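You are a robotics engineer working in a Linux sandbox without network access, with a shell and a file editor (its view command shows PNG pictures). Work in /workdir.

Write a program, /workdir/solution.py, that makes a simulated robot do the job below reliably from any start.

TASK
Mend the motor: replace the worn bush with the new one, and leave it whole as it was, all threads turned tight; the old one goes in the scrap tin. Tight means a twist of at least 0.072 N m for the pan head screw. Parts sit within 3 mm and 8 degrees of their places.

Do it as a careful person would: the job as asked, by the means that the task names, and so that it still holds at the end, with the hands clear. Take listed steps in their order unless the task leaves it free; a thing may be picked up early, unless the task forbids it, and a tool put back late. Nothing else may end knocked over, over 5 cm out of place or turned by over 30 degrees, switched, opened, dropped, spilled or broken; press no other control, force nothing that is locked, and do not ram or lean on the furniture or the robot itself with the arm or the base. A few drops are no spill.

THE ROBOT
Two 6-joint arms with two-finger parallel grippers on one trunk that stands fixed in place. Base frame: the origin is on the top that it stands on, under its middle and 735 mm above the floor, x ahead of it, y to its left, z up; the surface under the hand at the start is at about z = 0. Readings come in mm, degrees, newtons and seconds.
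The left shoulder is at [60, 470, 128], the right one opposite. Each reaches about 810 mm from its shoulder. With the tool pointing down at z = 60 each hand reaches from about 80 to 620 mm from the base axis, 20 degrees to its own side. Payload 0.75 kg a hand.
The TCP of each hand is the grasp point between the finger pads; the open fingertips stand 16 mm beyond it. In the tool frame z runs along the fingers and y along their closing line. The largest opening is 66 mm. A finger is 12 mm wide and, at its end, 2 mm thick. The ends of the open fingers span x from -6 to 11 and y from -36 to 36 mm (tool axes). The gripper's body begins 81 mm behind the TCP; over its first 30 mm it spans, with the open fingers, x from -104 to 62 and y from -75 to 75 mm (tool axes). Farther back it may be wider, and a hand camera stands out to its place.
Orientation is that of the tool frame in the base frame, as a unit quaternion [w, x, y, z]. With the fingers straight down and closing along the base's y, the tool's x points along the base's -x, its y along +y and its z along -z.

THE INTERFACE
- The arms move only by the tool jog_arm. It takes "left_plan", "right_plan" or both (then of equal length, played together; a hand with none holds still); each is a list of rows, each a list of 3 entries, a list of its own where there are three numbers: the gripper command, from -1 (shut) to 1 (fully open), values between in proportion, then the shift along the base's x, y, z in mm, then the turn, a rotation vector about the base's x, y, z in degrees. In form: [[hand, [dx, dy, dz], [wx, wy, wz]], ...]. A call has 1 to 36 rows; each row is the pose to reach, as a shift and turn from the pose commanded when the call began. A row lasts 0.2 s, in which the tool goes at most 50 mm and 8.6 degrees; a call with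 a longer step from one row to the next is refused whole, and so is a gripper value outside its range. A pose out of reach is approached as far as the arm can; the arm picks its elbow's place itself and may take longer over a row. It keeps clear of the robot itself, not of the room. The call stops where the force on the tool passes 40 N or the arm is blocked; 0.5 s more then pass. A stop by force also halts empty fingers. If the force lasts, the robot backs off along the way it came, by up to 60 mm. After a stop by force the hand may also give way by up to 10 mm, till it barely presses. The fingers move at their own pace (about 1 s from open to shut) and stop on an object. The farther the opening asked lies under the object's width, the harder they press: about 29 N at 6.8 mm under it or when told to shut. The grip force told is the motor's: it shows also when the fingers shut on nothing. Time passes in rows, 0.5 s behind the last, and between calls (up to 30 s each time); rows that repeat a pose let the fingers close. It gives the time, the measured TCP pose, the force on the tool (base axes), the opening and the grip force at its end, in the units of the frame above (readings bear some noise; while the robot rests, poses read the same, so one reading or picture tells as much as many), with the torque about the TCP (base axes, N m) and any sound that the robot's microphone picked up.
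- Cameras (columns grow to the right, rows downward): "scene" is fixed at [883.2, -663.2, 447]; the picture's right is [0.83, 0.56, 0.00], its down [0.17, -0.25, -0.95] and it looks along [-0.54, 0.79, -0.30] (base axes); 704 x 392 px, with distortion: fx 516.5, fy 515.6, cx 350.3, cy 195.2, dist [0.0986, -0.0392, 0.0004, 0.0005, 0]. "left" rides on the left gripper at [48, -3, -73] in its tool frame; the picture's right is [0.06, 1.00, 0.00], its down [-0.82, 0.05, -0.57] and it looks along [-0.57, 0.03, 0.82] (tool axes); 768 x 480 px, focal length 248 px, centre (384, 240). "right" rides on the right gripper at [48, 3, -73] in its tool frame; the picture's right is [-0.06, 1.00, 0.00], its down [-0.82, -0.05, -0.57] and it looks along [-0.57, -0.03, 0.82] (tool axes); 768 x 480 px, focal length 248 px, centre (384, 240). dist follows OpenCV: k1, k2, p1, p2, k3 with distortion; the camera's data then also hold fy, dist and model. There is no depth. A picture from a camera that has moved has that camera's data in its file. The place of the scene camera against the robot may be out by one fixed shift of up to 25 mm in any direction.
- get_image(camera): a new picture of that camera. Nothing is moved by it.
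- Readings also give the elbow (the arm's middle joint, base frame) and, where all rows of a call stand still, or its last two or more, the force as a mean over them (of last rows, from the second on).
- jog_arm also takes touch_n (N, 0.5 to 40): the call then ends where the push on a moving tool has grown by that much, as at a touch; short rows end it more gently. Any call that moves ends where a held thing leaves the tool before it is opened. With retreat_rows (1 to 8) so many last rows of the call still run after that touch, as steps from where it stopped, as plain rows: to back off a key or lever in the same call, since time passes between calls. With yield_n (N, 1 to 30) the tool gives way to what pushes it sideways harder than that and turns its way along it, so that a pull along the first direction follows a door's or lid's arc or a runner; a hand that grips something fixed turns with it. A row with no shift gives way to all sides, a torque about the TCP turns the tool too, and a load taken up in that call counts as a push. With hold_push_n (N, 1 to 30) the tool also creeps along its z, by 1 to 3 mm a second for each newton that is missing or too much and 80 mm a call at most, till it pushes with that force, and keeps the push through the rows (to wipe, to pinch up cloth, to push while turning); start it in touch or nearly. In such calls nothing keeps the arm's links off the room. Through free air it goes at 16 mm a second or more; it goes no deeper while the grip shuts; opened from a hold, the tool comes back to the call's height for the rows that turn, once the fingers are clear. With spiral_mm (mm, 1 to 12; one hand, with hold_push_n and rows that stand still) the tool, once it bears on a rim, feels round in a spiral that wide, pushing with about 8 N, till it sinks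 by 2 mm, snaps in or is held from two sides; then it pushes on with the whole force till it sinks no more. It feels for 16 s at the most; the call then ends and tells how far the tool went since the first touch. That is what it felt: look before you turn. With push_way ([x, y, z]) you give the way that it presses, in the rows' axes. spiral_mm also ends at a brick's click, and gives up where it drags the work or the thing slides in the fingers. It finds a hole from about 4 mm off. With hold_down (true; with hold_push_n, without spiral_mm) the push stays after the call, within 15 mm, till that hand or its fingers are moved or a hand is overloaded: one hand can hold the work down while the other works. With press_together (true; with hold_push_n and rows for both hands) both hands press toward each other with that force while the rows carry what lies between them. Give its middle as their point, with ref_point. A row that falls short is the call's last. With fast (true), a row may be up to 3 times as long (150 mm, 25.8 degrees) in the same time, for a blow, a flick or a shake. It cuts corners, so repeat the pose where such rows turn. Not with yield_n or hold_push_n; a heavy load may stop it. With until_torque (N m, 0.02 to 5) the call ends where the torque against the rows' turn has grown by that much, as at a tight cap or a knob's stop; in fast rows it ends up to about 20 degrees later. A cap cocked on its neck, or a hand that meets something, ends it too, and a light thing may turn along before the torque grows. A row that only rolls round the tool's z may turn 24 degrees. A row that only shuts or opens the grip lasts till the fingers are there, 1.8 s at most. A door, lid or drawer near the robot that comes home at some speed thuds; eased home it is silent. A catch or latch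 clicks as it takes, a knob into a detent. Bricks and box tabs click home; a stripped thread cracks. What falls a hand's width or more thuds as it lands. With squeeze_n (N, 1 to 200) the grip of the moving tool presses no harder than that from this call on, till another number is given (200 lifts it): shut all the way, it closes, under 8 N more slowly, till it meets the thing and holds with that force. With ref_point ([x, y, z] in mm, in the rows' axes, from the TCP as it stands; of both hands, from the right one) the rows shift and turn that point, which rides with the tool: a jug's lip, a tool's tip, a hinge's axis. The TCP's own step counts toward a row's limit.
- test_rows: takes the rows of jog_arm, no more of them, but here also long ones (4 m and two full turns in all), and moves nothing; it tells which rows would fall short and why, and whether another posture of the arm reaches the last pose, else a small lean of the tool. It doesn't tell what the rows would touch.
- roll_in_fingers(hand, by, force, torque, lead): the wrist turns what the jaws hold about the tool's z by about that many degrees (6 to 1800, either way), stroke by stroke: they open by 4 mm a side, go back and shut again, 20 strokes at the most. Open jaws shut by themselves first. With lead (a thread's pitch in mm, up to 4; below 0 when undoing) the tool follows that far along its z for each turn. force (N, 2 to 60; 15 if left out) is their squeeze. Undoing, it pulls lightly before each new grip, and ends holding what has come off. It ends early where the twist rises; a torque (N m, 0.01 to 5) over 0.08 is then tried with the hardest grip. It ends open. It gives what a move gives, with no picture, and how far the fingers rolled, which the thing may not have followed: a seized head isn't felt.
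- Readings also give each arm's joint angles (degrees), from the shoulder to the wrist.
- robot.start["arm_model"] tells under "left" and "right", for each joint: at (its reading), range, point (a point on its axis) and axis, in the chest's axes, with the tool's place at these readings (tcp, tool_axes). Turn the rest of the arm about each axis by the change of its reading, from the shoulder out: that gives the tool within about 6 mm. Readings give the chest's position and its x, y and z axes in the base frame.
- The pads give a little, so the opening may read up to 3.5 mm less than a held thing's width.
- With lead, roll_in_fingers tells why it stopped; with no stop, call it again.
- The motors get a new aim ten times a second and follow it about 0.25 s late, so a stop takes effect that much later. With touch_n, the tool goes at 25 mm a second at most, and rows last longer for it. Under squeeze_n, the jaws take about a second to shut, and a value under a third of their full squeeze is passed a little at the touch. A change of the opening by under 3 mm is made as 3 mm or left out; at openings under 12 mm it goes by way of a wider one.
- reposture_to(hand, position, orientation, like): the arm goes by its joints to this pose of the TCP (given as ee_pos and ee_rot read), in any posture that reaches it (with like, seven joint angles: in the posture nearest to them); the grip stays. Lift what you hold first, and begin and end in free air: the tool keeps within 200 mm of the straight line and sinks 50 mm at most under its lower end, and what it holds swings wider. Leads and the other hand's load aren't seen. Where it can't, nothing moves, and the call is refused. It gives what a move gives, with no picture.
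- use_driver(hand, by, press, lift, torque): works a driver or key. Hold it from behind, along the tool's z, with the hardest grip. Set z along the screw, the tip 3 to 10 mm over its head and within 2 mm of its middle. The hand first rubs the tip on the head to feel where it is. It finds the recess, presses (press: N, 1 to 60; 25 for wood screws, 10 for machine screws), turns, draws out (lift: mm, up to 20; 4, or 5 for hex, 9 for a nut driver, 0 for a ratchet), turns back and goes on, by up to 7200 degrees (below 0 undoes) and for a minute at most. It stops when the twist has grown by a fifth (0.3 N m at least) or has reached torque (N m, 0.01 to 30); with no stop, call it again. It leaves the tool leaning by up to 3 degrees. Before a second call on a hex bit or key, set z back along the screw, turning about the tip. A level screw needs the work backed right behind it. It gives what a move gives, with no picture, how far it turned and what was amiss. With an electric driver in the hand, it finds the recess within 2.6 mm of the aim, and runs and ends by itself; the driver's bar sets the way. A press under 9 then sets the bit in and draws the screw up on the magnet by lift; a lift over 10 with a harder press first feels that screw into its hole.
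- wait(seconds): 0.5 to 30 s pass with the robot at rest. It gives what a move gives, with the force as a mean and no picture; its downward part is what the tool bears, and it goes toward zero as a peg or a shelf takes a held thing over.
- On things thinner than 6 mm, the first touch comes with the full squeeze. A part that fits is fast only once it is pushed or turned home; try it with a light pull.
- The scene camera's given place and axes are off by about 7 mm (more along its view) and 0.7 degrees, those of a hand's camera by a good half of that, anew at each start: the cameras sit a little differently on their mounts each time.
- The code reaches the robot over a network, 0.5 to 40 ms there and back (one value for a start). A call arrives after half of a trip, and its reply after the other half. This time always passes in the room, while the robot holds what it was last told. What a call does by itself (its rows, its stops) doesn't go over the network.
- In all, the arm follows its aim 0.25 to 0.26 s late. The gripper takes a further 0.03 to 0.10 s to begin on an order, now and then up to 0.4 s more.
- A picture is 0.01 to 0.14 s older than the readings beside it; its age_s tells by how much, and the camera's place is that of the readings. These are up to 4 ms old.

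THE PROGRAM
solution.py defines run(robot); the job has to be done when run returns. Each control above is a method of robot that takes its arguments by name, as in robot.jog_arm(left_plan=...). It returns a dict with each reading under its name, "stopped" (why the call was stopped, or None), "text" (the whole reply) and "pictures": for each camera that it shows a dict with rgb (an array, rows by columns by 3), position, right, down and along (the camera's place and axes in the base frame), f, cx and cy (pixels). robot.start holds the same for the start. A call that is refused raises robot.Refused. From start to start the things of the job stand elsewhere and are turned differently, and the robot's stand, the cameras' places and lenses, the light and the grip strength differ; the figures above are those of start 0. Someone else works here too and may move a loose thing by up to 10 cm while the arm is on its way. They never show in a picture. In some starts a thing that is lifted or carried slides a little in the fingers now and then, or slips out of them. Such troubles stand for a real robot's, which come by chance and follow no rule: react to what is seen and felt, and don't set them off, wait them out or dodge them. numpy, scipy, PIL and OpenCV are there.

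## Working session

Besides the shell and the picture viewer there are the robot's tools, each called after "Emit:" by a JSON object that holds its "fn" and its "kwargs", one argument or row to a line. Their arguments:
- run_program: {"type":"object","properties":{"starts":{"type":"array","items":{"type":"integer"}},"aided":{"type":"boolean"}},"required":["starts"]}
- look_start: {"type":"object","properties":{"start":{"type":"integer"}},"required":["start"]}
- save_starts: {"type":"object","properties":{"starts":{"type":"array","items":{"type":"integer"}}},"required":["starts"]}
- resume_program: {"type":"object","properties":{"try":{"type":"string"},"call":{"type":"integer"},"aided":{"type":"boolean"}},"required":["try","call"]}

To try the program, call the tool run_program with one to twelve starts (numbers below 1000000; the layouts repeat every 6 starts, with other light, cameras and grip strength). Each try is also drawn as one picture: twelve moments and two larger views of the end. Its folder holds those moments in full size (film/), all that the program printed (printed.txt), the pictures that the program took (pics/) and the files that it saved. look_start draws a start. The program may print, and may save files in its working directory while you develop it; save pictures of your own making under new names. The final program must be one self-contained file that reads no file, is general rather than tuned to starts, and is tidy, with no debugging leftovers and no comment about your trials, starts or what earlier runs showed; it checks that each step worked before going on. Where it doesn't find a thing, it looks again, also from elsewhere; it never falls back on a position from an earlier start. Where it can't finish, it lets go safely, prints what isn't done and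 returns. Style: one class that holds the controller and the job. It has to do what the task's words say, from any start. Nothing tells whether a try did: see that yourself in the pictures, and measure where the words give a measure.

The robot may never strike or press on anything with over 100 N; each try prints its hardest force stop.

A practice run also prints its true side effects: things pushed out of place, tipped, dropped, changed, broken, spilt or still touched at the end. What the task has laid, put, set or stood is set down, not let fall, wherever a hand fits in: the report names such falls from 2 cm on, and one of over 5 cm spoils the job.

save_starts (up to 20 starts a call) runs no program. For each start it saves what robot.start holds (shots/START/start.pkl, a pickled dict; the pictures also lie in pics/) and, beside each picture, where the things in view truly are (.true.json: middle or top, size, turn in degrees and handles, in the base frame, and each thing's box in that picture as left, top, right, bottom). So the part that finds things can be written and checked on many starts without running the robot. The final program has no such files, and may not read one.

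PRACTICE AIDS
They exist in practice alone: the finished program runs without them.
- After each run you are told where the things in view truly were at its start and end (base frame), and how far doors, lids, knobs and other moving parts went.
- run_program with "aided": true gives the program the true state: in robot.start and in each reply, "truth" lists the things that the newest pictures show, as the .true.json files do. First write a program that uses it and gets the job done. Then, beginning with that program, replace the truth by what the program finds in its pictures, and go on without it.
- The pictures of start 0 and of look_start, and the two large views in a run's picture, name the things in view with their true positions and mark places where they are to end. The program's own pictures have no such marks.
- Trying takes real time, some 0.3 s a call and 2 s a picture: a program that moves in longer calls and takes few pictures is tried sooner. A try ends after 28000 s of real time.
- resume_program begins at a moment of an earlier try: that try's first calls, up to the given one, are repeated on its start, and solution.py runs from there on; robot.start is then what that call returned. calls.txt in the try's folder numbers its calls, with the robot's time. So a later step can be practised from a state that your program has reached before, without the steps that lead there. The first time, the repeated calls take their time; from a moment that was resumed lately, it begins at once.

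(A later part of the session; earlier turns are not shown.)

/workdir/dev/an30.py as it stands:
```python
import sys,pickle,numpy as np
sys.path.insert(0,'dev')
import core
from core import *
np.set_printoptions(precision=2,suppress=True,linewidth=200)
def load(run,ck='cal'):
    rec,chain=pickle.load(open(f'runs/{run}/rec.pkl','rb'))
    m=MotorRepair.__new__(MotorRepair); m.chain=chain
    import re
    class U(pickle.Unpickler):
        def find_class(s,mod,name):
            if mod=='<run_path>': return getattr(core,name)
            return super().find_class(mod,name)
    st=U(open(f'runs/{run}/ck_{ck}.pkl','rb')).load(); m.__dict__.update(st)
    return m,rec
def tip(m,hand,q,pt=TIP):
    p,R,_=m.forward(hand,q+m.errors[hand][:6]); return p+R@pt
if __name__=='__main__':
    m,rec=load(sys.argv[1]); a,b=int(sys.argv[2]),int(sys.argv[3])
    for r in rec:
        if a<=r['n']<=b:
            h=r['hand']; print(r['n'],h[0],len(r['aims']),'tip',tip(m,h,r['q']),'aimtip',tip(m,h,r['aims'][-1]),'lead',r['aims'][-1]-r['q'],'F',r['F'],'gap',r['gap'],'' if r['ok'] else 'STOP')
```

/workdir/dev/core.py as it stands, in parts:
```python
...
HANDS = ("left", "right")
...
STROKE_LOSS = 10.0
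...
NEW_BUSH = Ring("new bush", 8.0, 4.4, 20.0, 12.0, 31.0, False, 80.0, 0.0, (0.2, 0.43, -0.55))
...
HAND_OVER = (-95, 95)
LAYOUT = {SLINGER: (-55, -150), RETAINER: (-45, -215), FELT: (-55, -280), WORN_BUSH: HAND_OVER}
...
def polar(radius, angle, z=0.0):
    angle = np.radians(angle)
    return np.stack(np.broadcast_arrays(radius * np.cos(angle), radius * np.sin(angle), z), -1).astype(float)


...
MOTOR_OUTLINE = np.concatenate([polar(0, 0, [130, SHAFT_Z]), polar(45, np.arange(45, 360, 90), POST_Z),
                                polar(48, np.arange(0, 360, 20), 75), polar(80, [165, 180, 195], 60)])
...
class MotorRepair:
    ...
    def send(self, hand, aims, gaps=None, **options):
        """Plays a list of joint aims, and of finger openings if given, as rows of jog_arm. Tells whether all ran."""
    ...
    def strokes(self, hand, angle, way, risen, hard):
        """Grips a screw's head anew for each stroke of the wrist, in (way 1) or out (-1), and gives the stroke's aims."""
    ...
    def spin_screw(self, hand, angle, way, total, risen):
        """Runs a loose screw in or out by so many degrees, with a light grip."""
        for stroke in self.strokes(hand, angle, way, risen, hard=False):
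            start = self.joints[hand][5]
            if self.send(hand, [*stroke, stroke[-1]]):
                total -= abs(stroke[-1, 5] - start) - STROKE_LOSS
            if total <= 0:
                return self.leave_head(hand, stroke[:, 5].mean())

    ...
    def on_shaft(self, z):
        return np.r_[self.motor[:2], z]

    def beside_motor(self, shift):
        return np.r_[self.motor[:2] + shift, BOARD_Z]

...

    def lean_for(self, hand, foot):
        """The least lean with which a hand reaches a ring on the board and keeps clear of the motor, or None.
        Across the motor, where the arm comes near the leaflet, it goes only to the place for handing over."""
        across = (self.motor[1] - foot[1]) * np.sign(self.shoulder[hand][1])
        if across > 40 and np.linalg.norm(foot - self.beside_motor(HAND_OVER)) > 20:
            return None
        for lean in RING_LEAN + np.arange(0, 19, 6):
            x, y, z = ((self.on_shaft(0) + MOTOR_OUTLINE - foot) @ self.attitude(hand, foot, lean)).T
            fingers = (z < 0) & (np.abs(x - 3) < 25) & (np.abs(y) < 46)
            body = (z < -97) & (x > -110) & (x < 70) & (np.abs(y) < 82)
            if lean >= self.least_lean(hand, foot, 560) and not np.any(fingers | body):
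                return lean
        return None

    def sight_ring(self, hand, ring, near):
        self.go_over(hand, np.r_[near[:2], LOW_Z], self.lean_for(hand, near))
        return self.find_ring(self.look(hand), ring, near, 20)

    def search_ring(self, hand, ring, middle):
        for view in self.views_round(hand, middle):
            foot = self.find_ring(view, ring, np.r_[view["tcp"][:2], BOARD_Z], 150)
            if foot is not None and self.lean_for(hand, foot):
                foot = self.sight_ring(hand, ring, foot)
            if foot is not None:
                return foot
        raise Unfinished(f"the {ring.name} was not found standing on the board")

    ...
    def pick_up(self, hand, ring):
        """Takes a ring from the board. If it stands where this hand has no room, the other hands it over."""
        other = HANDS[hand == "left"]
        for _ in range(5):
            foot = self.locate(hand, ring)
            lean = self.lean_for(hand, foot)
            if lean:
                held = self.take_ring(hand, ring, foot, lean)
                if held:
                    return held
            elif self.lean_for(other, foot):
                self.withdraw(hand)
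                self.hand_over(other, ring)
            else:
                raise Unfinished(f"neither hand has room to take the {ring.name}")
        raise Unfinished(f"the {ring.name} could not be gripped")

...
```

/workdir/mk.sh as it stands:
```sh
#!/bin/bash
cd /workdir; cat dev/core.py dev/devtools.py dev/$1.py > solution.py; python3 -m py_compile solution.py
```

```bash
cd /workdir && sed -n '/CHECKPOINT t45/,/CHECKPOINT t315/p' runs/056_start12/log.txt | grep -v view | cut -c1-110 | head -50; python3 dev/an30.py 056_start12 1290 1330 | cut -c1-190 | head -40
```

```text
[1145 1928s] CHECKPOINT t45 call 1145
[1145 1928s] TRUTH [(' end cap', [432.0, -50.0, 104.0], 0), ('ad screw', [405.0, -24.0, 115.0], 0), ('ad screw
[1150 1935s] cap moved [ 1.24 -0.24 -0.56] [-0.08  0.07  0.18] 26
[1151 1936s] settled 0 [ 0.29 -0.93  0.9  -0.29  0.04 -0.26]
[1152 1938s] screw 315 [458.26 -74.47 115.  ] 4.0 -86.65 [1.28 0.22 4.4 ]
[1191 2036s] miss risen 1.2 [ 2.3  -3.07  4.97] 6.2 0.0
[1193 2041s] STOP stopped in row 5 (right hand): the held thing left the tool; the commanded pose is now the m
[1199 2054s] miss risen 0.6 [ 0.5  -0.77  2.18] 7.8 7.6
[1205 2069s] STOP stopped in row 6 (right hand): the held thing left the tool; the commanded pose is now the m
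[1207 2073s] miss risen 0.0 [ 0.8  -0.78  4.16] 5.5 0.5
[1209 2078s] STOP stopped in row 6 (right hand): the held thing left the tool; the commanded pose is now the m
[1211 2082s] miss risen 0.0 [ 2.17 -1.43  4.29] 5.7 0.4
[1215 2091s] STOP stopped in row 5 (right hand): the held thing left the tool; the commanded pose is now the m
[1217 2095s] miss risen 0.0 [ 2.43 -2.49  3.85] 5.7 1.5
[1219 2100s] STOP stopped in row 6 (right hand): the held thing left the tool; the commanded pose is now the m
[1221 2104s] miss risen 0.0 [ 1.05 -2.67  4.43] 5.7 0.0
[1223 2108s] STOP stopped in row 5 (right hand): the held thing left the tool; the commanded pose is now the m
[1225 2113s] STOP stopped in row 11 (right hand): the held thing left the tool; the commanded pose is now the 
[1226 2114s] miss risen 0.0 [ 1.1  -1.48  4.3 ] 6.0 0.1
[1228 2118s] STOP stopped in row 5 (right hand): the held thing left the tool; the commanded pose is now the m
[1231 2123s] STOP stopped in row 4 (right hand): the held thing left the tool; the commanded pose is now the m
[1234 2129s] STOP stopped in row 5 (right hand): the held thing left the tool; the commanded pose is now the m
[1237 2135s] STOP stopped in row 4 (right hand): the held thing left the tool; the commanded pose is now the m
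[1240 2140s] STOP stopped in row 4 (right hand): the held thing left the tool; the commanded pose is now the m
[1242 2144s] miss risen 0.0 [ 0.72 -2.06  4.46] 6.0 0.1
[1244 2148s] STOP stopped in row 5 (right hand): the held thing left the tool; the commanded pose is now the m
[1247 2153s] STOP stopped in row 5 (right hand): the held thing left the tool; the commanded pose is now the m
[1249 2157s] miss risen 0.0 [ 2.2  -2.48  4.09] 6.2 1.2
[1251 2162s] STOP stopped in row 6 (right hand): the held thing left the tool; the commanded pose is now the m
[1253 2166s] miss risen 0.0 [ 2.44 -1.34  5.16] 5.2 0.2
[1255 2171s] STOP stopped in row 6 (right hand): the held thing left the tool; the commanded pose is now the m
[1258 2176s] STOP stopped in row 1 (right hand): the held thing left the tool; the commanded pose is now the m
[1261 2181s] STOP stopped in row 6 (right hand): the held thing left the tool; the commanded pose is now the m
[1264 2187s] STOP stopped in row 5 (right hand): the held thing left the tool; the commanded pose is now the m
[1267 2192s] STOP stopped in row 5 (right hand): the held thing left the tool; the commanded pose is now the m
[1270 2198s] STOP stopped in row 6 (right hand): the held thing left the tool; the commanded pose is now the m
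[1272 2202s] miss risen 0.0 [ 1.99 -2.16  3.86] 6.5 0.7
[1274 2206s] STOP stopped in row 4 (right hand): the held thing left the tool; the commanded pose is now the m
[1277 2211s] STOP stopped in row 4 (right hand): the held thing left the tool; the commanded pose is now the m
[1280 2216s] STOP stopped in row 4 (right hand): the held thing left the tool; the commanded pose is now the m
[1283 2221s] STOP stopped in row 4 (right hand): the held thing left the tool; the commanded pose is now the m
[1286 2226s] STOP stopped in row 4 (right hand): the held thing left the tool; the commanded pose is now the m
[1289 2231s] STOP stopped in row 4 (right hand): the held thing left the tool; the commanded pose is now the m
[1292 2236s] STOP stopped in row 4 (right hand): the held thing left the tool; the commanded pose is now the m
[1295 2241s] STOP stopped in row 4 (right hand): the held thing left the tool; the commanded pose is now the m
[1297 2245s] miss risen 0.0 [ 1.04 -2.76  4.08] 6.5 0.6
[1299 2249s] STOP stopped in row 4 (right hand): the held thing left the tool; the commanded pose is now the m
[1302 2255s] STOP stopped in row 4 (right hand): the held thing left the tool; the commanded pose is now the m
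[1305 2260s] STOP stopped in row 4 (right hand): the held thing left the tool; the commanded pose is now the m
[1308 2266s] STOP stopped in row 6 (right hand): the held thing left the tool; the commanded pose is now the m
1290 r 6 tip [463.58 -80.46 116.72] aimtip [459.28 -73.58 131.49] lead [ 0.63 -1.16 -0.63  0.49  0.13 41.54] F [-0.6, -0.6, -0.4] gap 6.0 STOP
1291 r 8 tip [459.46 -76.46 115.97] aimtip [459.03 -73.71 131.47] lead [ 0.18 -1.11 -0.85  0.13  0.33 -0.47] F [-2.2, -2.3, -1.2] gap 8.1 
1293 r 6 tip [461.58 -81.81 116.13] aimtip [459.28 -73.58 131.49] lead [ 0.58 -1.1  -0.82  0.51 -0.34 40.64] F [-1.9, -1.8, -1.0] gap 4.7 STOP
1294 r 8 tip [459.44 -76.2  116.17] aimtip [459.03 -73.71 131.47] lead [ 0.16 -1.07 -0.89  0.12  0.4  -0.37] F [1.3, 1.2, 2.2] gap 7.5 
1296 r 6 tip [463.2  -81.3  116.34] aimtip [459.28 -73.58 131.49] lead [ 0.62 -1.06 -0.87  0.62  0.11 52.54] F [-1.9, -2.1, -2.0] gap 6.0 STOP
1297 r 8 tip [459.02 -77.52 119.08] aimtip [459.03 -73.71 131.47] lead [ 0.24 -1.01 -0.43  0.1  -0.33 -0.27] F [-2.2, -4.3, -1.0] gap 6.5 
1298 r 8 tip [458.97 -76.45 115.79] aimtip [459.03 -73.71 131.47] lead [ 0.15 -1.41 -0.32  0.11 -0.22 -0.16] F [1.0, 1.2, -0.2] gap 8.1 
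1300 r 6 tip [463.89 -81.85 116.55] aimtip [459.28 -73.58 131.49] lead [ 0.7  -1.39 -0.22  0.62 -0.43 25.63] F [-3.4, -3.2, -2.1] gap 5.7 STOP
1301 r 9 tip [459.71 -76.22 116.29] aimtip [459.03 -73.71 131.47] lead [ 0.18 -1.39 -0.27  0.12 -0.08 -0.18] F [0.2, -0.3, -0.2] gap 7.3 
1303 r 6 tip [462.87 -81.56 117.92] aimtip [459.28 -73.58 131.49] lead [ 0.66 -1.36 -0.01  0.49 -0.75 39.61] F [-3.9, -2.0, -1.1] gap 6.0 STOP
1304 r 10 tip [459.57 -76.46 115.66] aimtip [459.03 -73.71 131.47] lead [ 0.23 -1.07 -0.99  0.02  0.47 -0.38] F [4.8, 4.5, 3.3] gap 8.1 
1306 r 6 tip [463.25 -80.91 116.62] aimtip [459.28 -73.58 131.49] lead [ 0.59 -1.06 -0.82  0.63  0.14 40.52] F [-1.6, -1.6, -1.7] gap 5.5 STOP
1307 r 8 tip [458.55 -76.27 116.47] aimtip [459.03 -73.71 131.47] lead [ 0.15 -1.07 -0.82 -0.    0.16 -0.3 ] F [-2.7, -2.5, 0.4] gap 8.1 
1309 r 6 tip [457.5  -81.85 116.15] aimtip [459.28 -73.58 131.49] lead [ 0.38 -1.02 -0.94  0.24 -1.05  0.55] F [-0.1, 0.2, -0.7] gap 6.8 STOP
1310 r 10 tip [458.24 -76.06 116.48] aimtip [459.03 -73.71 131.47] lead [ 0.08 -1.01 -0.94  0.09  0.25 -0.47] F [0.0, -0.2, -0.3] gap 7.8 
1312 r 6 tip [457.41 -81.83 116.06] aimtip [459.28 -73.58 131.49] lead [ 0.39 -1.02 -0.95  0.21 -1.05  0.44] F [-0.1, -0.5, 0.3] gap 6.5 STOP
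1314 r 10 tip [458.64 -76.33 121.4 ] aimtip [459.03 -73.71 131.47] lead [ 0.16 -0.93 -0.14  0.   -0.44 -0.05] F [-3.9, -3.0, -1.5] gap 6.0 STOP
1315 r 8 tip [459.17 -75.97 115.64] aimtip [459.03 -73.71 131.47] lead [ 0.1  -1.16 -0.82  0.2   0.34 -0.07] F [0.9, -0.5, 0.4] gap 8.1 
1317 r 6 tip [463.26 -82.47 116.81] aimtip [459.28 -73.58 131.49] lead [ 0.74 -1.15 -0.6   0.52 -0.35 20.55] F [-3.7, -4.3, -1.4] gap 6.5 STOP
1318 r 9 tip [458.76 -75.95 118.46] aimtip [459.03 -73.71 131.47] lead [ 0.14 -1.05 -0.5  -0.   -0.03 -0.37] F [-3.0, -2.1, 0.0] gap 8.1 
1320 r 6 tip [462.47 -81.81 117.12] aimtip [459.28 -73.58 131.49] lead [ 0.68 -1.05 -0.72  0.4  -0.27 31.61] F [-4.2, -3.6, -1.5] gap 4.7 STOP
1321 r 10 tip [460.26 -77.13 118.98] aimtip [459.03 -73.71 131.47] lead [ 0.29 -1.12 -0.26  0.11 -0.17 -0.36] F [2.9, 1.2, 2.2] gap 6.0 
1322 r 8 tip [458.84 -76.06 116.86] aimtip [459.03 -73.71 131.47] lead [ 0.11 -1.27 -0.39  0.13 -0.12 -0.38] F [-1.2, -1.2, 0.3] gap 7.8 
1324 r 6 tip [463.05 -82.31 117.23] aimtip [459.28 -73.58 131.49] lead [ 0.72 -1.25 -0.35  0.48 -0.58 15.53] F [-3.8, -3.6, -2.2] gap 4.7 STOP
1325 r 11 tip [459.47 -75.68 115.46] aimtip [459.03 -73.71 131.47] lead [ 0.14 -1.18 -0.82  0.09  0.45 -0.27] F [0.6, 0.1, 0.0] gap 8.3 
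1327 r 6 tip [464.04 -81.75 118.13] aimtip [459.28 -73.58 131.49] lead [ 0.78 -1.13 -0.4   0.42 -0.24 10.83] F [-3.4, -3.2, -2.1] gap 4.9 STOP
1328 r 11 tip [459.45 -76.23 115.61] aimtip [459.03 -73.71 131.47] lead [ 0.14 -1.32 -0.53  0.19  0.09 -0.37] F [1.7, 1.2, 0.3] gap 8.3 
1330 r 6 tip [463.08 -81.15 116.54] aimtip [459.28 -73.58 131.49] lead [ 0.64 -1.39 -0.23  0.51 -0.45 35.65] F [-0.1, -0.5, -1.0] gap 6.5 STOP
```

```bash
cd /workdir && python3 - <<'EOF'
p='dev/core.py'; s=open(p).read()
def rep(a,b,n=1):
    global s
    assert s.count(a)==n,(a,s.count(a)); s=s.replace(a,b)
rep('def lean_for(self, hand, foot):','def lean_for(self, hand, ring, foot):')
rep('self.lean_for(hand, near)','self.lean_for(hand, ring, near)',2)
rep('self.lean_for(hand, foot)','self.lean_for(hand, ring, foot)',2)
rep('self.lean_for(other, foot)','self.lean_for(other, ring, foot)')
rep('((self.on_shaft(0) + MOTOR_OUTLINE - foot) @','((self.on_shaft(-ring.hold) + MOTOR_OUTLINE - foot) @')
rep('''        """Runs a loose screw in or out by so many degrees, with a light grip."""
        for stroke in self.strokes(hand, angle, way, risen, hard=False):
            start = self.joints[hand][5]
            if self.send(hand, [*stroke, stroke[-1]]):
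                total -= abs(stroke[-1, 5] - start) - STROKE_LOSS
''','''        """Runs a loose screw in or out by so many degrees, with a light grip. Going in, that grip slips off
        once the head is down; going out, a stroke that loses the head counts for little."""
        for stroke in self.strokes(hand, angle, way, risen, hard=False):
            span = abs(stroke[-1, 5] - self.joints[hand][5])
            kept = self.send(hand, [*stroke, stroke[-1]])
            total -= span - STROKE_LOSS if kept or way > 0 else STROKE_LOSS
''')
open(p,'w').write(s)
EOF
python3 - <<'EOF'
import sys; sys.path.insert(0,'/workdir/dev')
import os; os.chdir('/workdir')
from an30 import *
m,rec=load('056_start12')
print([m.lean_for(h,NEW_BUSH,m.beside_motor(HAND_OVER)+d) for h in HANDS for d in np.r_[[[0,0,0]],polar(15,[0,90,180,270,-30,-60])]])
print([m.lean_for('right',r,m.beside_motor(LAYOUT[r])) for r in LAYOUT])
EOF
for s in 33 29 39; do sed -n '/CHECKPOINT u45/,/CHECKPOINT u135/p' runs/056_start$s/log.txt | grep -E "miss|screw|STOP|CHECK|TRUTH" | cut -c1-250 | sed 's/stopped in row//; s/(right hand).*//' ; done | head -70
```

```text
[np.float64(18.0), np.float64(18.0), np.float64(18.0), np.float64(18.0), np.float64(18.0), np.float64(18.0), np.float64(18.0), np.float64(18.0), np.float64(18.0), np.float64(18.0), np.float64(18.0), np.float64(18.0), np.float64(18.0), np.float64(18.0)]
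[np.float64(18.0), np.float64(18.0), np.float64(18.0), np.float64(18.0)]
[291 549s] CHECKPOINT u45 call 291
[291 549s] TRUTH [(' end cap', [430.0, -50.0, 104.0], 0), ('ad screw', [405.0, -25.0, 110.0], 0), ('ad screw', [405.0, -76.0, 115.0], 0), ('ad screw', [456.0, -76.0, 110.0], 0), ('ad screw', [456.0, -25.0, 115.0], 0), ('er motor', [415.0, -50.0, 87.0
[298 558s] screw 315 [465.6  -71.65 115.  ] 5.5 -84.09 [-0.27  0.09  1.07]
[308 576s] screw 315 [465.62 -71.63 115.  ] 5.75 -83.62 [-0.51 -1.61  2.48]
[311 584s] miss risen 0.2 [-0.67 -4.73  1.34] 6.1 3.4
[313 588s] STOP  4 
[317 596s] miss risen 0.6 [ 5.62 -7.66  1.45] 5.0 0.1
[318 598s] miss risen 0.6 [ 6.06 -7.64  1.27] 6.1 0.0
[327 606s] screw 315 [465.69 -70.7  115.  ] 6.0 -84.39 [-0.46  1.62  3.14]
[335 627s] STOP  4 
[345 651s] miss risen 2.2 [-0.8  -5.38  1.61] 6.5 3.7
[350 662s] miss risen 2.6 [ 0.45 -7.09  1.4 ] 6.8 1.7
[351 665s] miss risen 2.6 [ 0.04 -6.99  1.39] 6.1 1.9
[364 677s] screw 315 [465.37 -71.39 115.  ] 5.75 -84.22 [0.04 0.01 1.52]
[369 690s] miss risen 3.0 [ 3.01 -7.45  1.48] 6.8 1.5
[370 692s] miss risen 3.0 [ 2.02 -6.69  1.39] 5.8 1.3
[380 700s] screw 315 [465.94 -70.75 115.  ] 6.0 -84.28 [ 0.37 -0.46  4.55]
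[383 708s] STOP  10 
[384 709s] miss risen 3.2 [ 1.44 -8.47  1.8 ] 6.1 0.5
[391 726s] miss risen 3.8 [ 0.04 -4.78  1.64] 5.4 2.4
[396 739s] miss risen 4.2 [-0.33 -4.83  1.4 ] 6.1 4.4
[419 790s] CHECKPOINT u315 call 419
[419 790s] TRUTH [(' end cap', [431.0, -50.0, 104.0], 0), ('ad screw', [405.0, -25.0, 110.0], 0), ('ad screw', [406.0, -76.0, 115.0], 0), ('ad screw', [456.0, -75.0, 115.0], 0), ('ad screw', [456.0, -25.0, 115.0], 0), ('er motor', [416.0, -50.0, 87.0
[427 804s] screw 135 [414.02 -22.18 115.  ] 6.5 86.63 [ 1.39 -0.96  3.72]
[428 806s] miss risen 0.0 [-0.49  0.99  4.37] 0.0 23.4
[429 809s] miss risen 0.0 [-2.27  1.74  4.35] 0.0 22.7
[438 817s] screw 135 [413.54 -21.62 115.  ] 6.5 87.11 [ 0.49 -0.7   1.78]
[440 821s] STOP  3 
[451 840s] screw 135 [413.54 -21.62 115.  ] 6.5 87.11 [ 1.18 -1.78  3.04]
[512 988s] CHECKPOINT u135 call 512
[286 567s] CHECKPOINT u45 call 286
[286 567s] TRUTH [(' end cap', [430.0, -49.0, 104.0], 0), ('ad screw', [405.0, -24.0, 110.0], 0), ('ad screw', [406.0, -75.0, 115.0], 0), ('ad screw', [456.0, -74.0, 110.0], 0), ('ad screw', [456.0, -23.0, 115.0], 0), ('er motor', [415.0, -49.0, 87.0
[297 581s] screw 315 [455.35 -73.16 115.  ] 3.25 -85.33 [0.94 0.23 2.87]
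[310 603s] screw 315 [455.38 -73.12 115.  ] 3.75 -85.46 [0.89 0.94 2.97]
[317 621s] miss risen 0.6 [ 0.4  -5.36  0.65] 5.8 2.5
[318 623s] miss risen 0.6 [ 0.76 -5.57  0.7 ] 6.7 2.4
[328 632s] screw 315 [455.05 -72.86 115.  ] 3.75 -85.75 [0.32 0.62 0.61]
[383 768s] CHECKPOINT u315 call 383
[383 768s] TRUTH [(' end cap', [431.0, -50.0, 104.0], 0), ('ad screw', [405.0, -24.0, 110.0], 0), ('ad screw', [405.0, -75.0, 115.0], 0), ('ad screw', [457.0, -75.0, 115.0], 0), ('ad screw', [456.0, -24.0, 115.0], 0), ('er motor', [416.0, -50.0, 87.0
[394 785s] screw 135 [404.01 -23.05 115.  ] 4.75 90.47 [-1.2  -2.65  0.94]
[395 787s] miss risen 0.0 [-1.61 -0.63  5.95] 0.0 25.2
[396 789s] miss risen 0.0 [-2.07 -1.31  6.35] 0.0 25.7
[406 798s] screw 135 [403.98 -23.11 115.  ] 4.75 90.84 [-0.81 -0.4   0.74]
[419 821s] screw 135 [403.98 -23.11 115.  ] 4.75 90.84 [-1.29  0.45  8.25]
[420 824s] miss risen 0.0 [-2.1   1.42  3.76] 4.9 0.6
[421 826s] miss risen 0.0 [-0.57  0.42  4.48] 5.8 0.9
[431 836s] screw 135 [403.96 -23.21 115.  ] 4.75 90.7 [-0.32  1.3  11.55]
[432 838s] miss risen 0.0 [-1.66  0.37  4.27] 5.6 0.1
[433 841s] miss risen 0.0 [-2.27  0.49  5.16] 5.3 0.0
[446 854s] screw 135 [404.03 -23.3  115.  ] 4.75 90.68 [-0.13 -0.92  0.68]
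[447 857s] miss risen 0.0 [0.43 1.16 4.45] 5.0 0.0
[452 872s] STOP  12 
[453 873s] miss risen 0.4 [-1.27  1.37  4.88] 6.0 0.0
[510 1016s] CHECKPOINT u135 call 510
[288 544s] CHECKPOINT u45 call 288
[288 544s] TRUTH [(' end cap', [431.0, -49.0, 104.0], 0), ('ad screw', [405.0, -24.0, 110.0], 0), ('ad screw', [405.0, -75.0, 115.0], 0), ('ad screw', [456.0, -75.0, 110.0], 0), ('ad screw', [456.0, -24.0, 115.0], 0), ('er motor', [416.0, -49.0, 87.0
[296 554s] screw 315 [466.36 -71.05 115.  ] 5.75 -84.23 [-1.19  0.16  3.01]
[306 574s] screw 315 [466.38 -71.03 115.  ] 6.0 -83.69 [-0.39 -0.87  1.67]
[317 601s] miss risen 1.0 [-0.58 -5.29  1.15] 5.5 2.9
[318 603s] miss risen 1.0 [-0.05 -4.86  1.28] 6.1 1.8
[327 612s] screw 315 [466.11 -70.4  115.  ] 6.0 -84.37 [-0.7   0.16  2.07]
[334 630s] miss risen 1.6 [ 0.78 -6.12  1.18] 6.5 2.1
[343 652s] miss risen 2.4 [ 1.54 -7.14  1.15] 6.8 1.7
[344 654s] miss risen 2.4 [ 1.22 -6.56  1.35] 6.3 1.7
[353 663s] screw 315 [466.28 -70.77 115.  ] 6.0 -84.21 [-0.55  0.64  2.8 ]
[370 706s] miss risen 4.0 [-0.41 -5.23  1.14] 5.9 4.3
[391 754s] CHECKPOINT u315 call 391
[391 754s] TRUTH [(' end cap', [431.0, -51.0, 104.0], 0), ('ad screw', [405.0, -25.0, 110.0], 0), ('ad screw', [405.0, -76.0, 115.0], 0), ('ad screw', [456.0, -76.0, 115.0], 0), ('ad screw', [456.0, -26.0, 115.0], 0), ('er motor', [416.0, -51.0, 87.0
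[398 766s] screw 135 [414.87 -22.24 115.  ] 6.5 86.7 [ 0.92 -0.77  1.27]
[408 785s] screw 135 [414.87 -22.25 115.  ] 6.5 87.67 [-0.68  1.81  1.45]
```

```bash
cd /workdir && cp dev/core.py dev/core_v7.py && ./mk.sh full; rm -rf runs/0[0-4]*/pics runs/050*/pics
```

```text
(no output)
```

Emit:
{"fn": "run_program", "kwargs": {
  "starts": [8,25,33,14,100,101,102,103,104,105,106,107],
  "aided": true
}}

```text
start 8: the program ran to its end; ended at 2478 s after 1336 calls; force stops 0; side effects: none; picture: runs/057_start8/film.png
truly, at the start (base frame, mm): new bush middle [480.0, 100.0, 22.0], turned 90.0 degrees; oil slinger middle [430.0, -50.0, 114.0], turned 90.0 degrees; vented end cap middle [430.0, -50.0, 104.0], turned 90.0 degrees; bush retainer middle [430.0, -50.0, 95.0], turned 90.0 degrees; pan head screw middle [405.0, -75.0, 110.0], turned 90.0 degrees; pan head screw middle [455.0, -75.0, 110.0], turned 90.0 degrees; pan head screw middle [455.0, -25.0, 110.0], turned 90.0 degrees; scrap tin top [390.0, 250.0, 16.0], turned 90.0 degrees; motor leaflet middle [175.0, -35.0, 133.0], turned 88.0 degrees; customer motor middle [415.0, -50.0, 87.0], turned 90.0 degrees; scrap tin middle [390.0, 250.0, 23.0], turned 90.0 degrees; motor service board middle [460.0, -50.0, 19.0], turned 90.0 degrees; service screwdriver middle [560.0, 240.0, 27.0], turned -90.0 degrees
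truly, at the end (base frame, mm): vented end cap middle [430.0, -49.0, 103.0], turned 90.0 degrees; pan head screw middle [403.0, -24.0, 110.0], turned 98.0 degrees; pan head screw middle [404.0, -75.0, 110.0], turned 102.0 degrees; pan head screw middle [455.0, -74.0, 110.0], turned -2.0 degrees; pan head screw middle [454.0, -23.0, 110.0], turned 37.0 degrees; worn bush middle [391.0, 248.0, 26.0], turned 122.0 degrees; scrap tin top [390.0, 250.0, 16.0], turned 90.0 degrees; scrap tin middle [390.0, 250.0, 23.0], turned 90.0 degrees; service screwdriver middle [560.0, 240.0, 27.0], turned -90.0 degrees; customer motor middle [414.0, -49.0, 87.0], turned 91.0 degrees; motor service board middle [460.0, -50.0, 19.0], turned 90.0 degrees; motor leaflet middle [175.0, -35.0, 133.0], turned 88.0 degrees

start 25: the program ran to its end; ended at 2334 s after 1299 calls; force stops 0; side effects: none; picture: runs/057_start25/film.png
truly, at the start (base frame, mm): new bush middle [480.0, 100.0, 22.0], turned 90.0 degrees; oil slinger middle [430.0, -50.0, 114.0], turned 90.0 degrees; vented end cap middle [430.0, -50.0, 104.0], turned 90.0 degrees; bush retainer middle [430.0, -50.0, 95.0], turned 90.0 degrees; pan head screw middle [405.0, -24.0, 110.0], turned 90.0 degrees; pan head screw middle [405.0, -75.0, 110.0], turned 90.0 degrees; pan head screw middle [455.0, -75.0, 110.0], turned 90.0 degrees; pan head screw middle [455.0, -24.0, 110.0], turned 90.0 degrees; scrap tin top [390.0, 250.0, 16.0], turned 90.0 degrees; customer motor middle [415.0, -50.0, 87.0], turned 90.0 degrees; motor leaflet middle [164.0, -117.0, 133.0], turned 90.0 degrees; scrap tin middle [390.0, 250.0, 23.0], turned 90.0 degrees; motor service board middle [460.0, -50.0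, 19.0], turned 90.0 degrees; service screwdriver middle [560.0, 240.0, 27.0], turned -90.0 degrees
truly, at the end (base frame, mm): oil slinger middle [427.0, -49.0, 114.0], turned 84.0 degrees; vented end cap middle [428.0, -49.0, 103.0], turned 91.0 degrees; pan head screw middle [401.0, -24.0, 110.0], turned 122.0 degrees; pan head screw middle [402.0, -74.0, 110.0], turned 129.0 degrees; pan head screw middle [453.0, -74.0, 110.0], turned 106.0 degrees; pan head screw middle [452.0, -23.0, 110.0], turned 176.0 degrees; worn bush middle [391.0, 250.0, 26.0], turned 124.0 degrees; scrap tin top [390.0, 250.0, 16.0], turned 90.0 degrees; scrap tin middle [390.0, 250.0, 23.0], turned 90.0 degrees; service screwdriver middle [560.0, 240.0, 27.0], turned -90.0 degrees; customer motor middle [412.0, -49.0, 87.0], turned 91.0 degrees; motor leaflet middle [164.0, -117.0, 133.0], turned 90.0 degrees; motor service board middle [460.0, -50.0, 19.0], turned 90.0 degrees

start 33: the program ran to its end; ended at 2418 s after 1336 calls; force stops 0; side effects: none; picture: runs/057_start33/film.png
truly, at the start (base frame, mm): new bush middle [480.0, 100.0, 22.0], turned 90.0 degrees; oil slinger middle [430.0, -50.0, 114.0], turned 90.0 degrees; vented end cap middle [430.0, -50.0, 104.0], turned 90.0 degrees; bush retainer middle [430.0, -50.0, 95.0], turned 90.0 degrees; pan head screw middle [405.0, -25.0, 110.0], turned 90.0 degrees; pan head screw middle [405.0, -75.0, 110.0], turned 90.0 degrees; pan head screw middle [455.0, -75.0, 110.0], turned 90.0 degrees; pan head screw middle [455.0, -25.0, 110.0], turned 90.0 degrees; scrap tin top [390.0, 250.0, 16.0], turned 90.0 degrees; motor leaflet middle [180.0, -73.0, 133.0], turned 88.0 degrees;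 customer motor middle [415.0, -50.0, 87.0], turned 90.0 degrees; motor service board middle [460.0, -50.0, 19.0], turned 90.0 degrees; scrap tin middle [390.0, 250.0, 23.0], turned 90.0 degrees; service screwdriver middle [560.0, 240.0, 27.0], turned -90.0 degrees
truly, at the end (base frame, mm): oil slinger middle [428.0, -49.0, 114.0], turned 85.0 degrees; vented end cap middle [428.0, -48.0, 103.0], turned 90.0 degrees; pan head screw middle [403.0, -24.0, 110.0], turned -10.0 degrees; pan head screw middle [403.0, -74.0, 110.0], turned 161.0 degrees; pan head screw middle [454.0, -74.0, 110.0], turned 137.0 degrees; pan head screw middle [454.0, -23.0, 110.0], turned 51.0 degrees; worn bush middle [391.0, 251.0, 26.0], turned 120.0 degrees; scrap tin top [390.0, 250.0, 16.0], turned 90.0 degrees; scrap tin middle [390.0, 250.0, 23.0], turned 90.0 degrees; service screwdriver middle [560.0, 240.0, 27.0], turned -90.0 degrees; customer motor middle [413.0, -49.0, 87.0], turned 90.0 degrees; motor leaflet middle [180.0, -73.0, 133.0], turned 88.0 degrees; motor service board middle [460.0, -50.0, 19.0], turned 90.0 degrees

start 14: the program ran to its end; ended at 2525 s after 1386 calls; force stops 0; side effects: none; picture: runs/057_start14/film.png
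truly, at the start (base frame, mm): new bush middle [480.0, 100.0, 22.0], turned 90.0 degrees; vented end cap middle [430.0, -50.0, 104.0], turned 90.0 degrees; pan head screw middle [405.0, -75.0, 110.0], turned 90.0 degrees; pan head screw middle [455.0, -75.0, 110.0], turned 90.0 degrees; pan head screw middle [455.0, -25.0, 110.0], turned 90.0 degrees; scrap tin top [390.0, 250.0, 16.0], turned 90.0 degrees; motor leaflet middle [175.0, -35.0, 133.0], turned 88.0 degrees; customer motor middle [415.0, -50.0, 87.0], turned 90.0 degrees; scrap tin middle [390.0, 250.0, 23.0], turned 90.0 degrees; motor service board middle [460.0, -50.0, 19.0], turned 90.0 degrees; service screwdriver middle [560.0, 240.0, 27.0], turned -90.0 degrees
truly, at the end (base frame, mm): vented end cap middle [429.0, -49.0, 103.0], turned 90.0 degrees; pan head screw middle [402.0, -24.0, 110.0], turned 111.0 degrees; pan head screw middle [403.0, -75.0, 110.0], turned 80.0 degrees; pan head screw middle [453.0, -75.0, 110.0], turned 92.0 degrees; pan head screw middle [453.0, -24.0, 110.0], turned 12.0 degrees; worn bush middle [391.0, 247.0, 26.0], turned 120.0 degrees; scrap tin top [390.0, 250.0, 16.0], turned 90.0 degrees; scrap tin middle [390.0, 250.0, 23.0], turned 90.0 degrees; service screwdriver middle [560.0, 240.0, 27.0], turned -90.0 degrees; customer motor middle [413.0, -49.0, 87.0], turned 90.0 degrees; motor service board middle [460.0, -50.0, 19.0], turned 90.0 degrees; motor leaflet middle [175.0, -35.0, 133.0], turned 88.0 degrees

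start 100: the program ran to its end; ended at 2358 s after 1308 calls; force stops 0; side effects: none; picture: runs/057_start100/film.png
truly, at the start (base frame, mm): new bush middle [480.0, 100.0, 22.0], turned 90.0 degrees; oil slinger middle [430.0, -50.0, 114.0], turned 90.0 degrees; vented end cap middle [430.0, -50.0, 104.0], turned 90.0 degrees; bush retainer middle [430.0, -50.0, 95.0], turned 90.0 degrees; pan head screw middle [405.0, -24.0, 110.0], turned 90.0 degrees; pan head screw middle [405.0, -75.0, 110.0], turned 90.0 degrees; pan head screw middle [455.0, -75.0, 110.0], turned 90.0 degrees; pan head screw middle [455.0, -24.0, 110.0], turned 90.0 degrees; scrap tin top [390.0, 250.0, 16.0], turned 90.0 degrees; customer motor middle [415.0, -50.0, 87.0], turned 90.0 degrees; motor leaflet middle [167.0, -18.0, 133.0], turned 88.0 degrees; motor service board middle [460.0, -50.0, 19.0], turned 90.0 degrees; scrap tin middle [390.0, 250.0, 23.0], turned 90.0 degrees; service screwdriver middle [560.0, 240.0, 27.0], turned -90.0 degrees
truly, at the end (base frame, mm): oil slinger middle [428.0, -50.0, 114.0], turned 87.0 degrees; vented end cap middle [428.0, -51.0, 103.0], turned 90.0 degrees; bush retainer middle [428.0, -51.0, 95.0], turned 97.0 degrees; pan head screw middle [403.0, -25.0, 110.0], turned 97.0 degrees; pan head screw middle [403.0, -76.0, 110.0], turned 106.0 degrees; pan head screw middle [454.0, -76.0, 110.0], turned 136.0 degrees; pan head screw middle [454.0, -25.0, 110.0], turned 90.0 degrees; worn bush middle [392.0, 249.0, 26.0], turned 122.0 degrees; scrap tin top [389.0, 249.0, 16.0], turned 90.0 degrees; scrap tin middle [389.0, 249.0, 23.0], turned 90.0 degrees; service screwdriver middle [559.0, 239.0, 27.0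], turned -90.0 degrees; customer motor middle [413.0, -51.0, 87.0], turned 90.0 degrees; motor service board middle [460.0, -51.0, 19.0], turned 90.0 degrees; motor leaflet middle [167.0, -18.0, 133.0], turned 88.0 degrees

start 101: the program ran to its end; ended at 1411 s after 847 calls; force stops 0; side effects: mo cover is still touched; picture: runs/057_start101/film.png
truly, at the start (base frame, mm): new bush middle [480.0, 100.0, 22.0], turned 90.0 degrees; oil slinger middle [430.0, -50.0, 114.0], turned 90.0 degrees; vented end cap middle [430.0, -50.0, 104.0], turned 90.0 degrees; bush retainer middle [430.0, -50.0, 95.0], turned 90.0 degrees; pan head screw middle [405.0, -25.0, 110.0], turned 90.0 degrees; pan head screw middle [405.0, -75.0, 110.0], turned 90.0 degrees; pan head screw middle [455.0, -75.0, 110.0], turned 90.0 degrees; pan head screw middle [455.0, -25.0, 110.0], turned 90.0 degrees; scrap tin top [390.0, 250.0, 16.0], turned 90.0 degrees; motor leaflet middle [173.0, -116.0, 133.0], turned 89.0 degrees; customer motor middle [415.0, -50.0, 87.0], turned 90.0 degrees; scrap tin middle [390.0, 250.0, 23.0], turned 90.0 degrees; motor service board middle [460.0, -50.0, 19.0], turned 90.0 degrees; service screwdriver middle [560.0, 240.0, 27.0], turned -90.0 degrees
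truly, at the end (base frame, mm): oil slinger middle [427.0, -49.0, 114.0], turned 85.0 degrees; vented end cap middle [427.0, -49.0, 106.0], turned 93.0 degrees; bush retainer middle [427.0, -49.0, 95.0], turned 97.0 degrees; pan head screw middle [401.0, -24.0, 115.0], turned 90.0 degrees; pan head screw middle [402.0, -75.0, 115.0], turned 172.0 degrees; pan head screw middle [453.0, -74.0, 115.0], turned 125.0 degrees; pan head screw middle [452.0, -23.0, 115.0], turned -56.0 degrees; worn bush middle [392.0, 249.0, 26.0], turned 108.0 degrees; scrap tin top [390.0, 250.0, 16.0], turned 90.0 degrees; customer motor middle [412.0, -49.0, 87.0], turned 91.0 degrees; motor service board middle [460.0, -50.0, 19.0], turned 90.0 degrees; scrap tin middle [390.0, 250.0, 23.0], turned 90.0 degrees; service screwdriver middle [560.0, 240.0, 27.0], turned -90.0 degrees; motor leaflet middle [173.0, -116.0, 133.0], turned 89.0 degrees

start 102: the program ran to its end; ended at 1359 s after 825 calls; force stops 0; side effects: mo cover is still touched; picture: runs/057_start102/film.png
truly, at the start (base frame, mm): new bush middle [480.0, 100.0, 22.0], turned 90.0 degrees; oil slinger middle [430.0, -50.0, 114.0], turned 90.0 degrees; vented end cap middle [430.0, -50.0, 104.0], turned 90.0 degrees; bush retainer middle [430.0, -50.0, 95.0], turned 90.0 degrees; pan head screw middle [405.0, -24.0, 110.0], turned 90.0 degrees; pan head screw middle [405.0, -75.0, 110.0], turned 90.0 degrees; pan head screw middle [455.0, -75.0, 110.0], turned 90.0 degrees; pan head screw middle [455.0, -24.0, 110.0], turned 90.0 degrees; scrap tin top [390.0, 250.0, 16.0], turned 90.0 degrees; customer motor middle [415.0, -50.0, 87.0], turned 90.0 degrees; motor leaflet middle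 [170.0, -113.0, 133.0], turned 88.0 degrees; motor service board middle [460.0, -50.0, 19.0], turned 90.0 degrees; scrap tin middle [390.0, 250.0, 23.0], turned 90.0 degrees; service screwdriver middle [560.0, 240.0, 27.0], turned -90.0 degrees
truly, at the end (base frame, mm): oil slinger middle [430.0, -49.0, 114.0], turned 85.0 degrees; vented end cap middle [431.0, -49.0, 107.0], turned 93.0 degrees; bush retainer middle [430.0, -49.0, 95.0], turned 92.0 degrees; pan head screw middle [404.0, -24.0, 115.0], turned 127.0 degrees; pan head screw middle [405.0, -75.0, 115.0], turned 177.0 degrees; pan head screw middle [457.0, -74.0, 115.0], turned 132.0 degrees; pan head screw middle [455.0, -23.0, 115.0], turned -165.0 degrees; customer motor middle [415.0, -49.0, 87.0], turned 91.0 degrees; motor service board middle [460.0, -50.0, 19.0], turned 90.0 degrees; service screwdriver middle [560.0, 240.0, 27.0], turned -90.0 degrees; scrap tin middle [390.0, 250.0, 23.0], turned 90.0 degrees; motor leaflet middle [170.0, -113.0, 133.0], turned 88.0 degrees

start 103: the program ran to its end; ended at 2358 s after 1299 calls; force stops 0; side effects: none; picture: runs/057_start103/film.png
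truly, at the start (base frame, mm): new bush middle [480.0, 100.0, 22.0], turned 90.0 degrees; oil slinger middle [430.0, -50.0, 114.0], turned 90.0 degrees; vented end cap middle [430.0, -50.0, 104.0], turned 90.0 degrees; bush retainer middle [430.0, -50.0, 95.0], turned 90.0 degrees; pan head screw middle [405.0, -25.0, 110.0], turned 90.0 degrees; pan head screw middle [405.0, -75.0, 110.0], turned 90.0 degrees; pan head screw middle [455.0, -75.0, 110.0], turned 90.0 degrees; pan head screw middle [455.0, -25.0, 110.0], turned 90.0 degrees; scrap tin top [390.0, 250.0, 16.0], turned 90.0 degrees; customer motor middle [415.0, -50.0, 87.0], turned 90.0 degrees; motor leaflet middle [164.0, -117.0, 133.0], turned 90.0 degrees; scrap tin middle [390.0, 250.0, 23.0], turned 90.0 degrees; motor service board middle [460.0, -50.0, 19.0], turned 90.0 degrees; service screwdriver middle [560.0, 240.0, 27.0], turned -90.0 degrees
truly, at the end (base frame, mm): oil slinger middle [429.0, -49.0, 114.0], turned 86.0 degrees; vented end cap middle [430.0, -49.0, 103.0], turned 91.0 degrees; pan head screw middle [403.0, -24.0, 110.0], turned 72.0 degrees; pan head screw middle [404.0, -75.0, 110.0], turned 161.0 degrees; pan head screw middle [455.0, -74.0, 110.0], turned -23.0 degrees; pan head screw middle [454.0, -23.0, 110.0], turned 2.0 degrees; worn bush middle [390.0, 249.0, 26.0], turned 124.0 degrees; scrap tin top [390.0, 250.0, 16.0], turned 90.0 degrees; scrap tin middle [390.0, 250.0, 23.0], turned 90.0 degrees; service screwdriver middle [560.0, 240.0, 27.0], turned -90.0 degrees; customer motor middle [414.0, -49.0, 87.0], turned 91.0 degrees; motor leaflet middle [164.0, -117.0, 133.0], turned 90.0 degrees; motor service board middle [460.0, -50.0, 19.0],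 turned 90.0 degrees

start 104: the program ran to its end; ended at 1274 s after 704 calls; force stops 0; side effects: none; picture: runs/057_start104/film.png
truly, at the start (base frame, mm): new bush middle [480.0, 100.0, 22.0], turned 90.0 degrees; oil slinger middle [430.0, -50.0, 114.0], turned 90.0 degrees; vented end cap middle [430.0, -50.0, 104.0], turned 90.0 degrees; bush retainer middle [430.0, -50.0, 95.0], turned 90.0 degrees; pan head screw middle [405.0, -25.0, 110.0], turned 90.0 degrees; pan head screw middle [405.0, -75.0, 110.0], turned 90.0 degrees; pan head screw middle [455.0, -75.0, 110.0], turned 90.0 degrees; pan head screw middle [455.0, -25.0, 110.0], turned 90.0 degrees; scrap tin top [390.0, 250.0, 16.0], turned 90.0 degrees; motor leaflet middle [175.0, -35.0, 133.0], turned 88.0 degrees; customer motor middle [415.0, -50.0, 87.0], turned 90.0 degrees; scrap tin middle [390.0, 250.0, 23.0], turned 90.0 degrees; motor service board middle [460.0, -50.0, 19.0], turned 90.0 degrees; service screwdriver middle [560.0, 240.0, 27.0], turned -90.0 degrees
truly, at the end (base frame, mm): new bush middle [480.0, 100.0, 22.0], turned 90.0 degrees; oil felt ring middle [377.0, -328.0, 16.0], turned 59.0 degrees; oil slinger middle [376.0, -200.0, 16.0], turned 79.0 degrees; vented end cap middle [480.0, -280.0, 42.0], turned 71.0 degrees; bush retainer middle [385.0, -265.0, 27.0], turned 75.0 degrees; pan head screw middle [464.0, -248.0, 48.0], turned -69.0 degrees; pan head screw middle [449.0, -297.0, 48.0], turned 135.0 degrees; pan head screw middle [497.0, -312.0, 48.0], turned 81.0 degrees; pan head screw middle [514.0, -263.0, 48.0], turned 167.0 degrees; worn bush middle [338.0, 48.0, 22.0], turned 103.0 degrees; scrap tin top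 [390.0, 250.0, 16.0], turned 90.0 degrees; customer motor middle [414.0, -50.0, 87.0], turned 91.0 degrees; motor service board middle [460.0, -50.0, 19.0], turned 90.0 degrees; motor leaflet middle [175.0, -35.0, 133.0], turned 88.0 degrees; scrap tin middle [390.0, 250.0, 23.0], turned 90.0 degrees; service screwdriver middle [560.0, 240.0, 27.0], turned -90.0 degrees

start 105: the program ran to its end; ended at 1956 s after 1411 calls; force stops 0; side effects: none; picture: runs/057_start105/film.png
truly, at the start (base frame, mm): new bush middle [480.0, 100.0, 22.0], turned 90.0 degrees; vented end cap middle [430.0, -50.0, 104.0], turned 90.0 degrees; pan head screw middle [405.0, -75.0, 110.0], turned 90.0 degrees; pan head screw middle [455.0, -75.0, 110.0], turned 90.0 degrees; pan head screw middle [455.0, -24.0, 110.0], turned 90.0 degrees; scrap tin top [390.0, 250.0, 16.0], turned 90.0 degrees; motor leaflet middle [180.0, -73.0, 133.0], turned 88.0 degrees; customer motor middle [415.0, -50.0, 87.0], turned 90.0 degrees; scrap tin middle [390.0, 250.0, 23.0], turned 90.0 degrees; motor service board middle [460.0, -50.0, 19.0], turned 90.0 degrees; service screwdriver middle [560.0, 240.0, 27.0], turned -90.0 degrees
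truly, at the end (base frame, mm): oil slinger middle [429.0, -49.0, 114.0], turned 83.0 degrees; vented end cap middle [478.0, -280.0, 42.0], turned 67.0 degrees; bush retainer middle [429.0, -49.0, 95.0], turned 95.0 degrees; pan head screw middle [464.0, -246.0, 48.0], turned -41.0 degrees; pan head screw middle [441.0, -293.0, 56.0], turned 113.0 degrees; pan head screw middle [489.0, -315.0, 56.0], turned 78.0 degrees; pan head screw middle [489.0, -256.0, 56.0], turned -153.0 degrees; worn bush middle [392.0, 251.0, 26.0], turned 125.0 degrees; scrap tin top [390.0, 250.0, 16.0], turned 90.0 degrees; customer motor middle [414.0, -49.0, 87.0], turned 91.0 degrees; motor service board middle [460.0, -50.0, 19.0], turned 90.0 degrees; scrap tin middle [390.0, 250.0, 23.0], turned 90.0 degrees; service screwdriver middle [560.0, 240.0, 27.0], turned -90.0 degrees; motor leaflet middle [180.0, -73.0, 133.0], turned 88.0 degrees

start 106: the program ran to its end; ended at 2315 s after 1307 calls; force stops 0; side effects: none; picture: runs/057_start106/film.png
truly, at the start (base frame, mm): new bush middle [480.0, 100.0, 22.0], turned 90.0 degrees; oil slinger middle [430.0, -50.0, 114.0], turned 90.0 degrees; vented end cap middle [430.0, -50.0, 104.0], turned 90.0 degrees; bush retainer middle [430.0, -50.0, 95.0], turned 90.0 degrees; pan head screw middle [405.0, -25.0, 110.0], turned 90.0 degrees; pan head screw middle [405.0, -75.0, 110.0], turned 90.0 degrees; pan head screw middle [455.0, -75.0, 110.0], turned 90.0 degrees; pan head screw middle [455.0, -25.0, 110.0], turned 90.0 degrees; scrap tin top [390.0, 250.0, 16.0], turned 90.0 degrees; motor leaflet middle [167.0, -18.0, 133.0], turned 88.0 degrees; scrap tin middle [390.0, 250.0, 23.0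], turned 90.0 degrees; customer motor middle [415.0, -50.0, 87.0], turned 90.0 degrees; motor service board middle [460.0, -50.0, 19.0], turned 90.0 degrees; service screwdriver middle [560.0, 240.0, 27.0], turned -90.0 degrees
truly, at the end (base frame, mm): oil slinger middle [428.0, -49.0, 114.0], turned 88.0 degrees; vented end cap middle [428.0, -50.0, 103.0], turned 90.0 degrees; pan head screw middle [402.0, -24.0, 110.0], turned -22.0 degrees; pan head screw middle [402.0, -75.0, 110.0], turned 142.0 degrees; pan head screw middle [453.0, -75.0, 110.0], turned 123.0 degrees; pan head screw middle [453.0, -24.0, 110.0], turned -152.0 degrees; worn bush middle [390.0, 249.0, 26.0], turned 117.0 degrees; scrap tin top [390.0, 250.0, 16.0], turned 90.0 degrees; scrap tin middle [390.0, 250.0, 23.0], turned 90.0 degrees; service screwdriver middle [560.0, 240.0, 27.0], turned -90.0 degrees; customer motor middle [413.0, -49.0, 87.0], turned 90.0 degrees; motor service board middle [460.0, -50.0, 19.0], turned 90.0 degrees; motor leaflet middle [167.0, -18.0, 133.0], turned 88.0 degrees

start 107: the program ran to its end; ended at 2337 s after 1261 calls; force stops 0; side effects: none; picture: runs/057_start107/film.png
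truly, at the start (base frame, mm): new bush middle [480.0, 100.0, 22.0], turned 90.0 degrees; oil slinger middle [430.0, -50.0, 114.0], turned 90.0 degrees; vented end cap middle [430.0, -50.0, 104.0], turned 90.0 degrees; bush retainer middle [430.0, -50.0, 95.0], turned 90.0 degrees; pan head screw middle [405.0, -25.0, 110.0], turned 90.0 degrees; pan head screw middle [405.0, -75.0, 110.0], turned 90.0 degrees; pan head screw middle [455.0, -75.0, 110.0], turned 90.0 degrees; pan head screw middle [455.0, -25.0, 110.0], turned 90.0 degrees; scrap tin top [390.0, 250.0, 16.0], turned 90.0 degrees; motor leaflet middle [173.0, -116.0, 133.0], turned 89.0 degrees; customer motor middle [415.0, -50.0, 87.0], turned 90.0 degrees; scrap tin middle [390.0, 250.0, 23.0], turned 90.0 degrees; motor service board middle [460.0, -50.0, 19.0], turned 90.0 degrees; service screwdriver middle [560.0, 240.0, 27.0], turned -90.0 degrees
truly, at the end (base frame, mm): oil slinger middle [429.0, -49.0, 114.0], turned 85.0 degrees; vented end cap middle [430.0, -49.0, 103.0], turned 89.0 degrees; pan head screw middle [404.0, -24.0, 110.0], turned -31.0 degrees; pan head screw middle [404.0, -75.0, 110.0], turned 135.0 degrees; pan head screw middle [455.0, -75.0, 110.0], turned 152.0 degrees; pan head screw middle [455.0, -24.0, 110.0], turned 88.0 degrees; worn bush middle [391.0, 251.0, 26.0], turned 118.0 degrees; scrap tin top [390.0, 250.0, 16.0], turned 90.0 degrees; scrap tin middle [390.0, 250.0, 23.0], turned 90.0 degrees; service screwdriver middle [560.0, 240.0, 27.0], turned -90.0 degrees; customer motor middle [414.0, -49.0, 87.0], turned 90.0 degrees; motor leaflet middle [173.0, -116.0, 133.0], turned 89.0 degrees; motor service board middle [460.0, -50.0, 19.0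], turned 90.0 degrees
```

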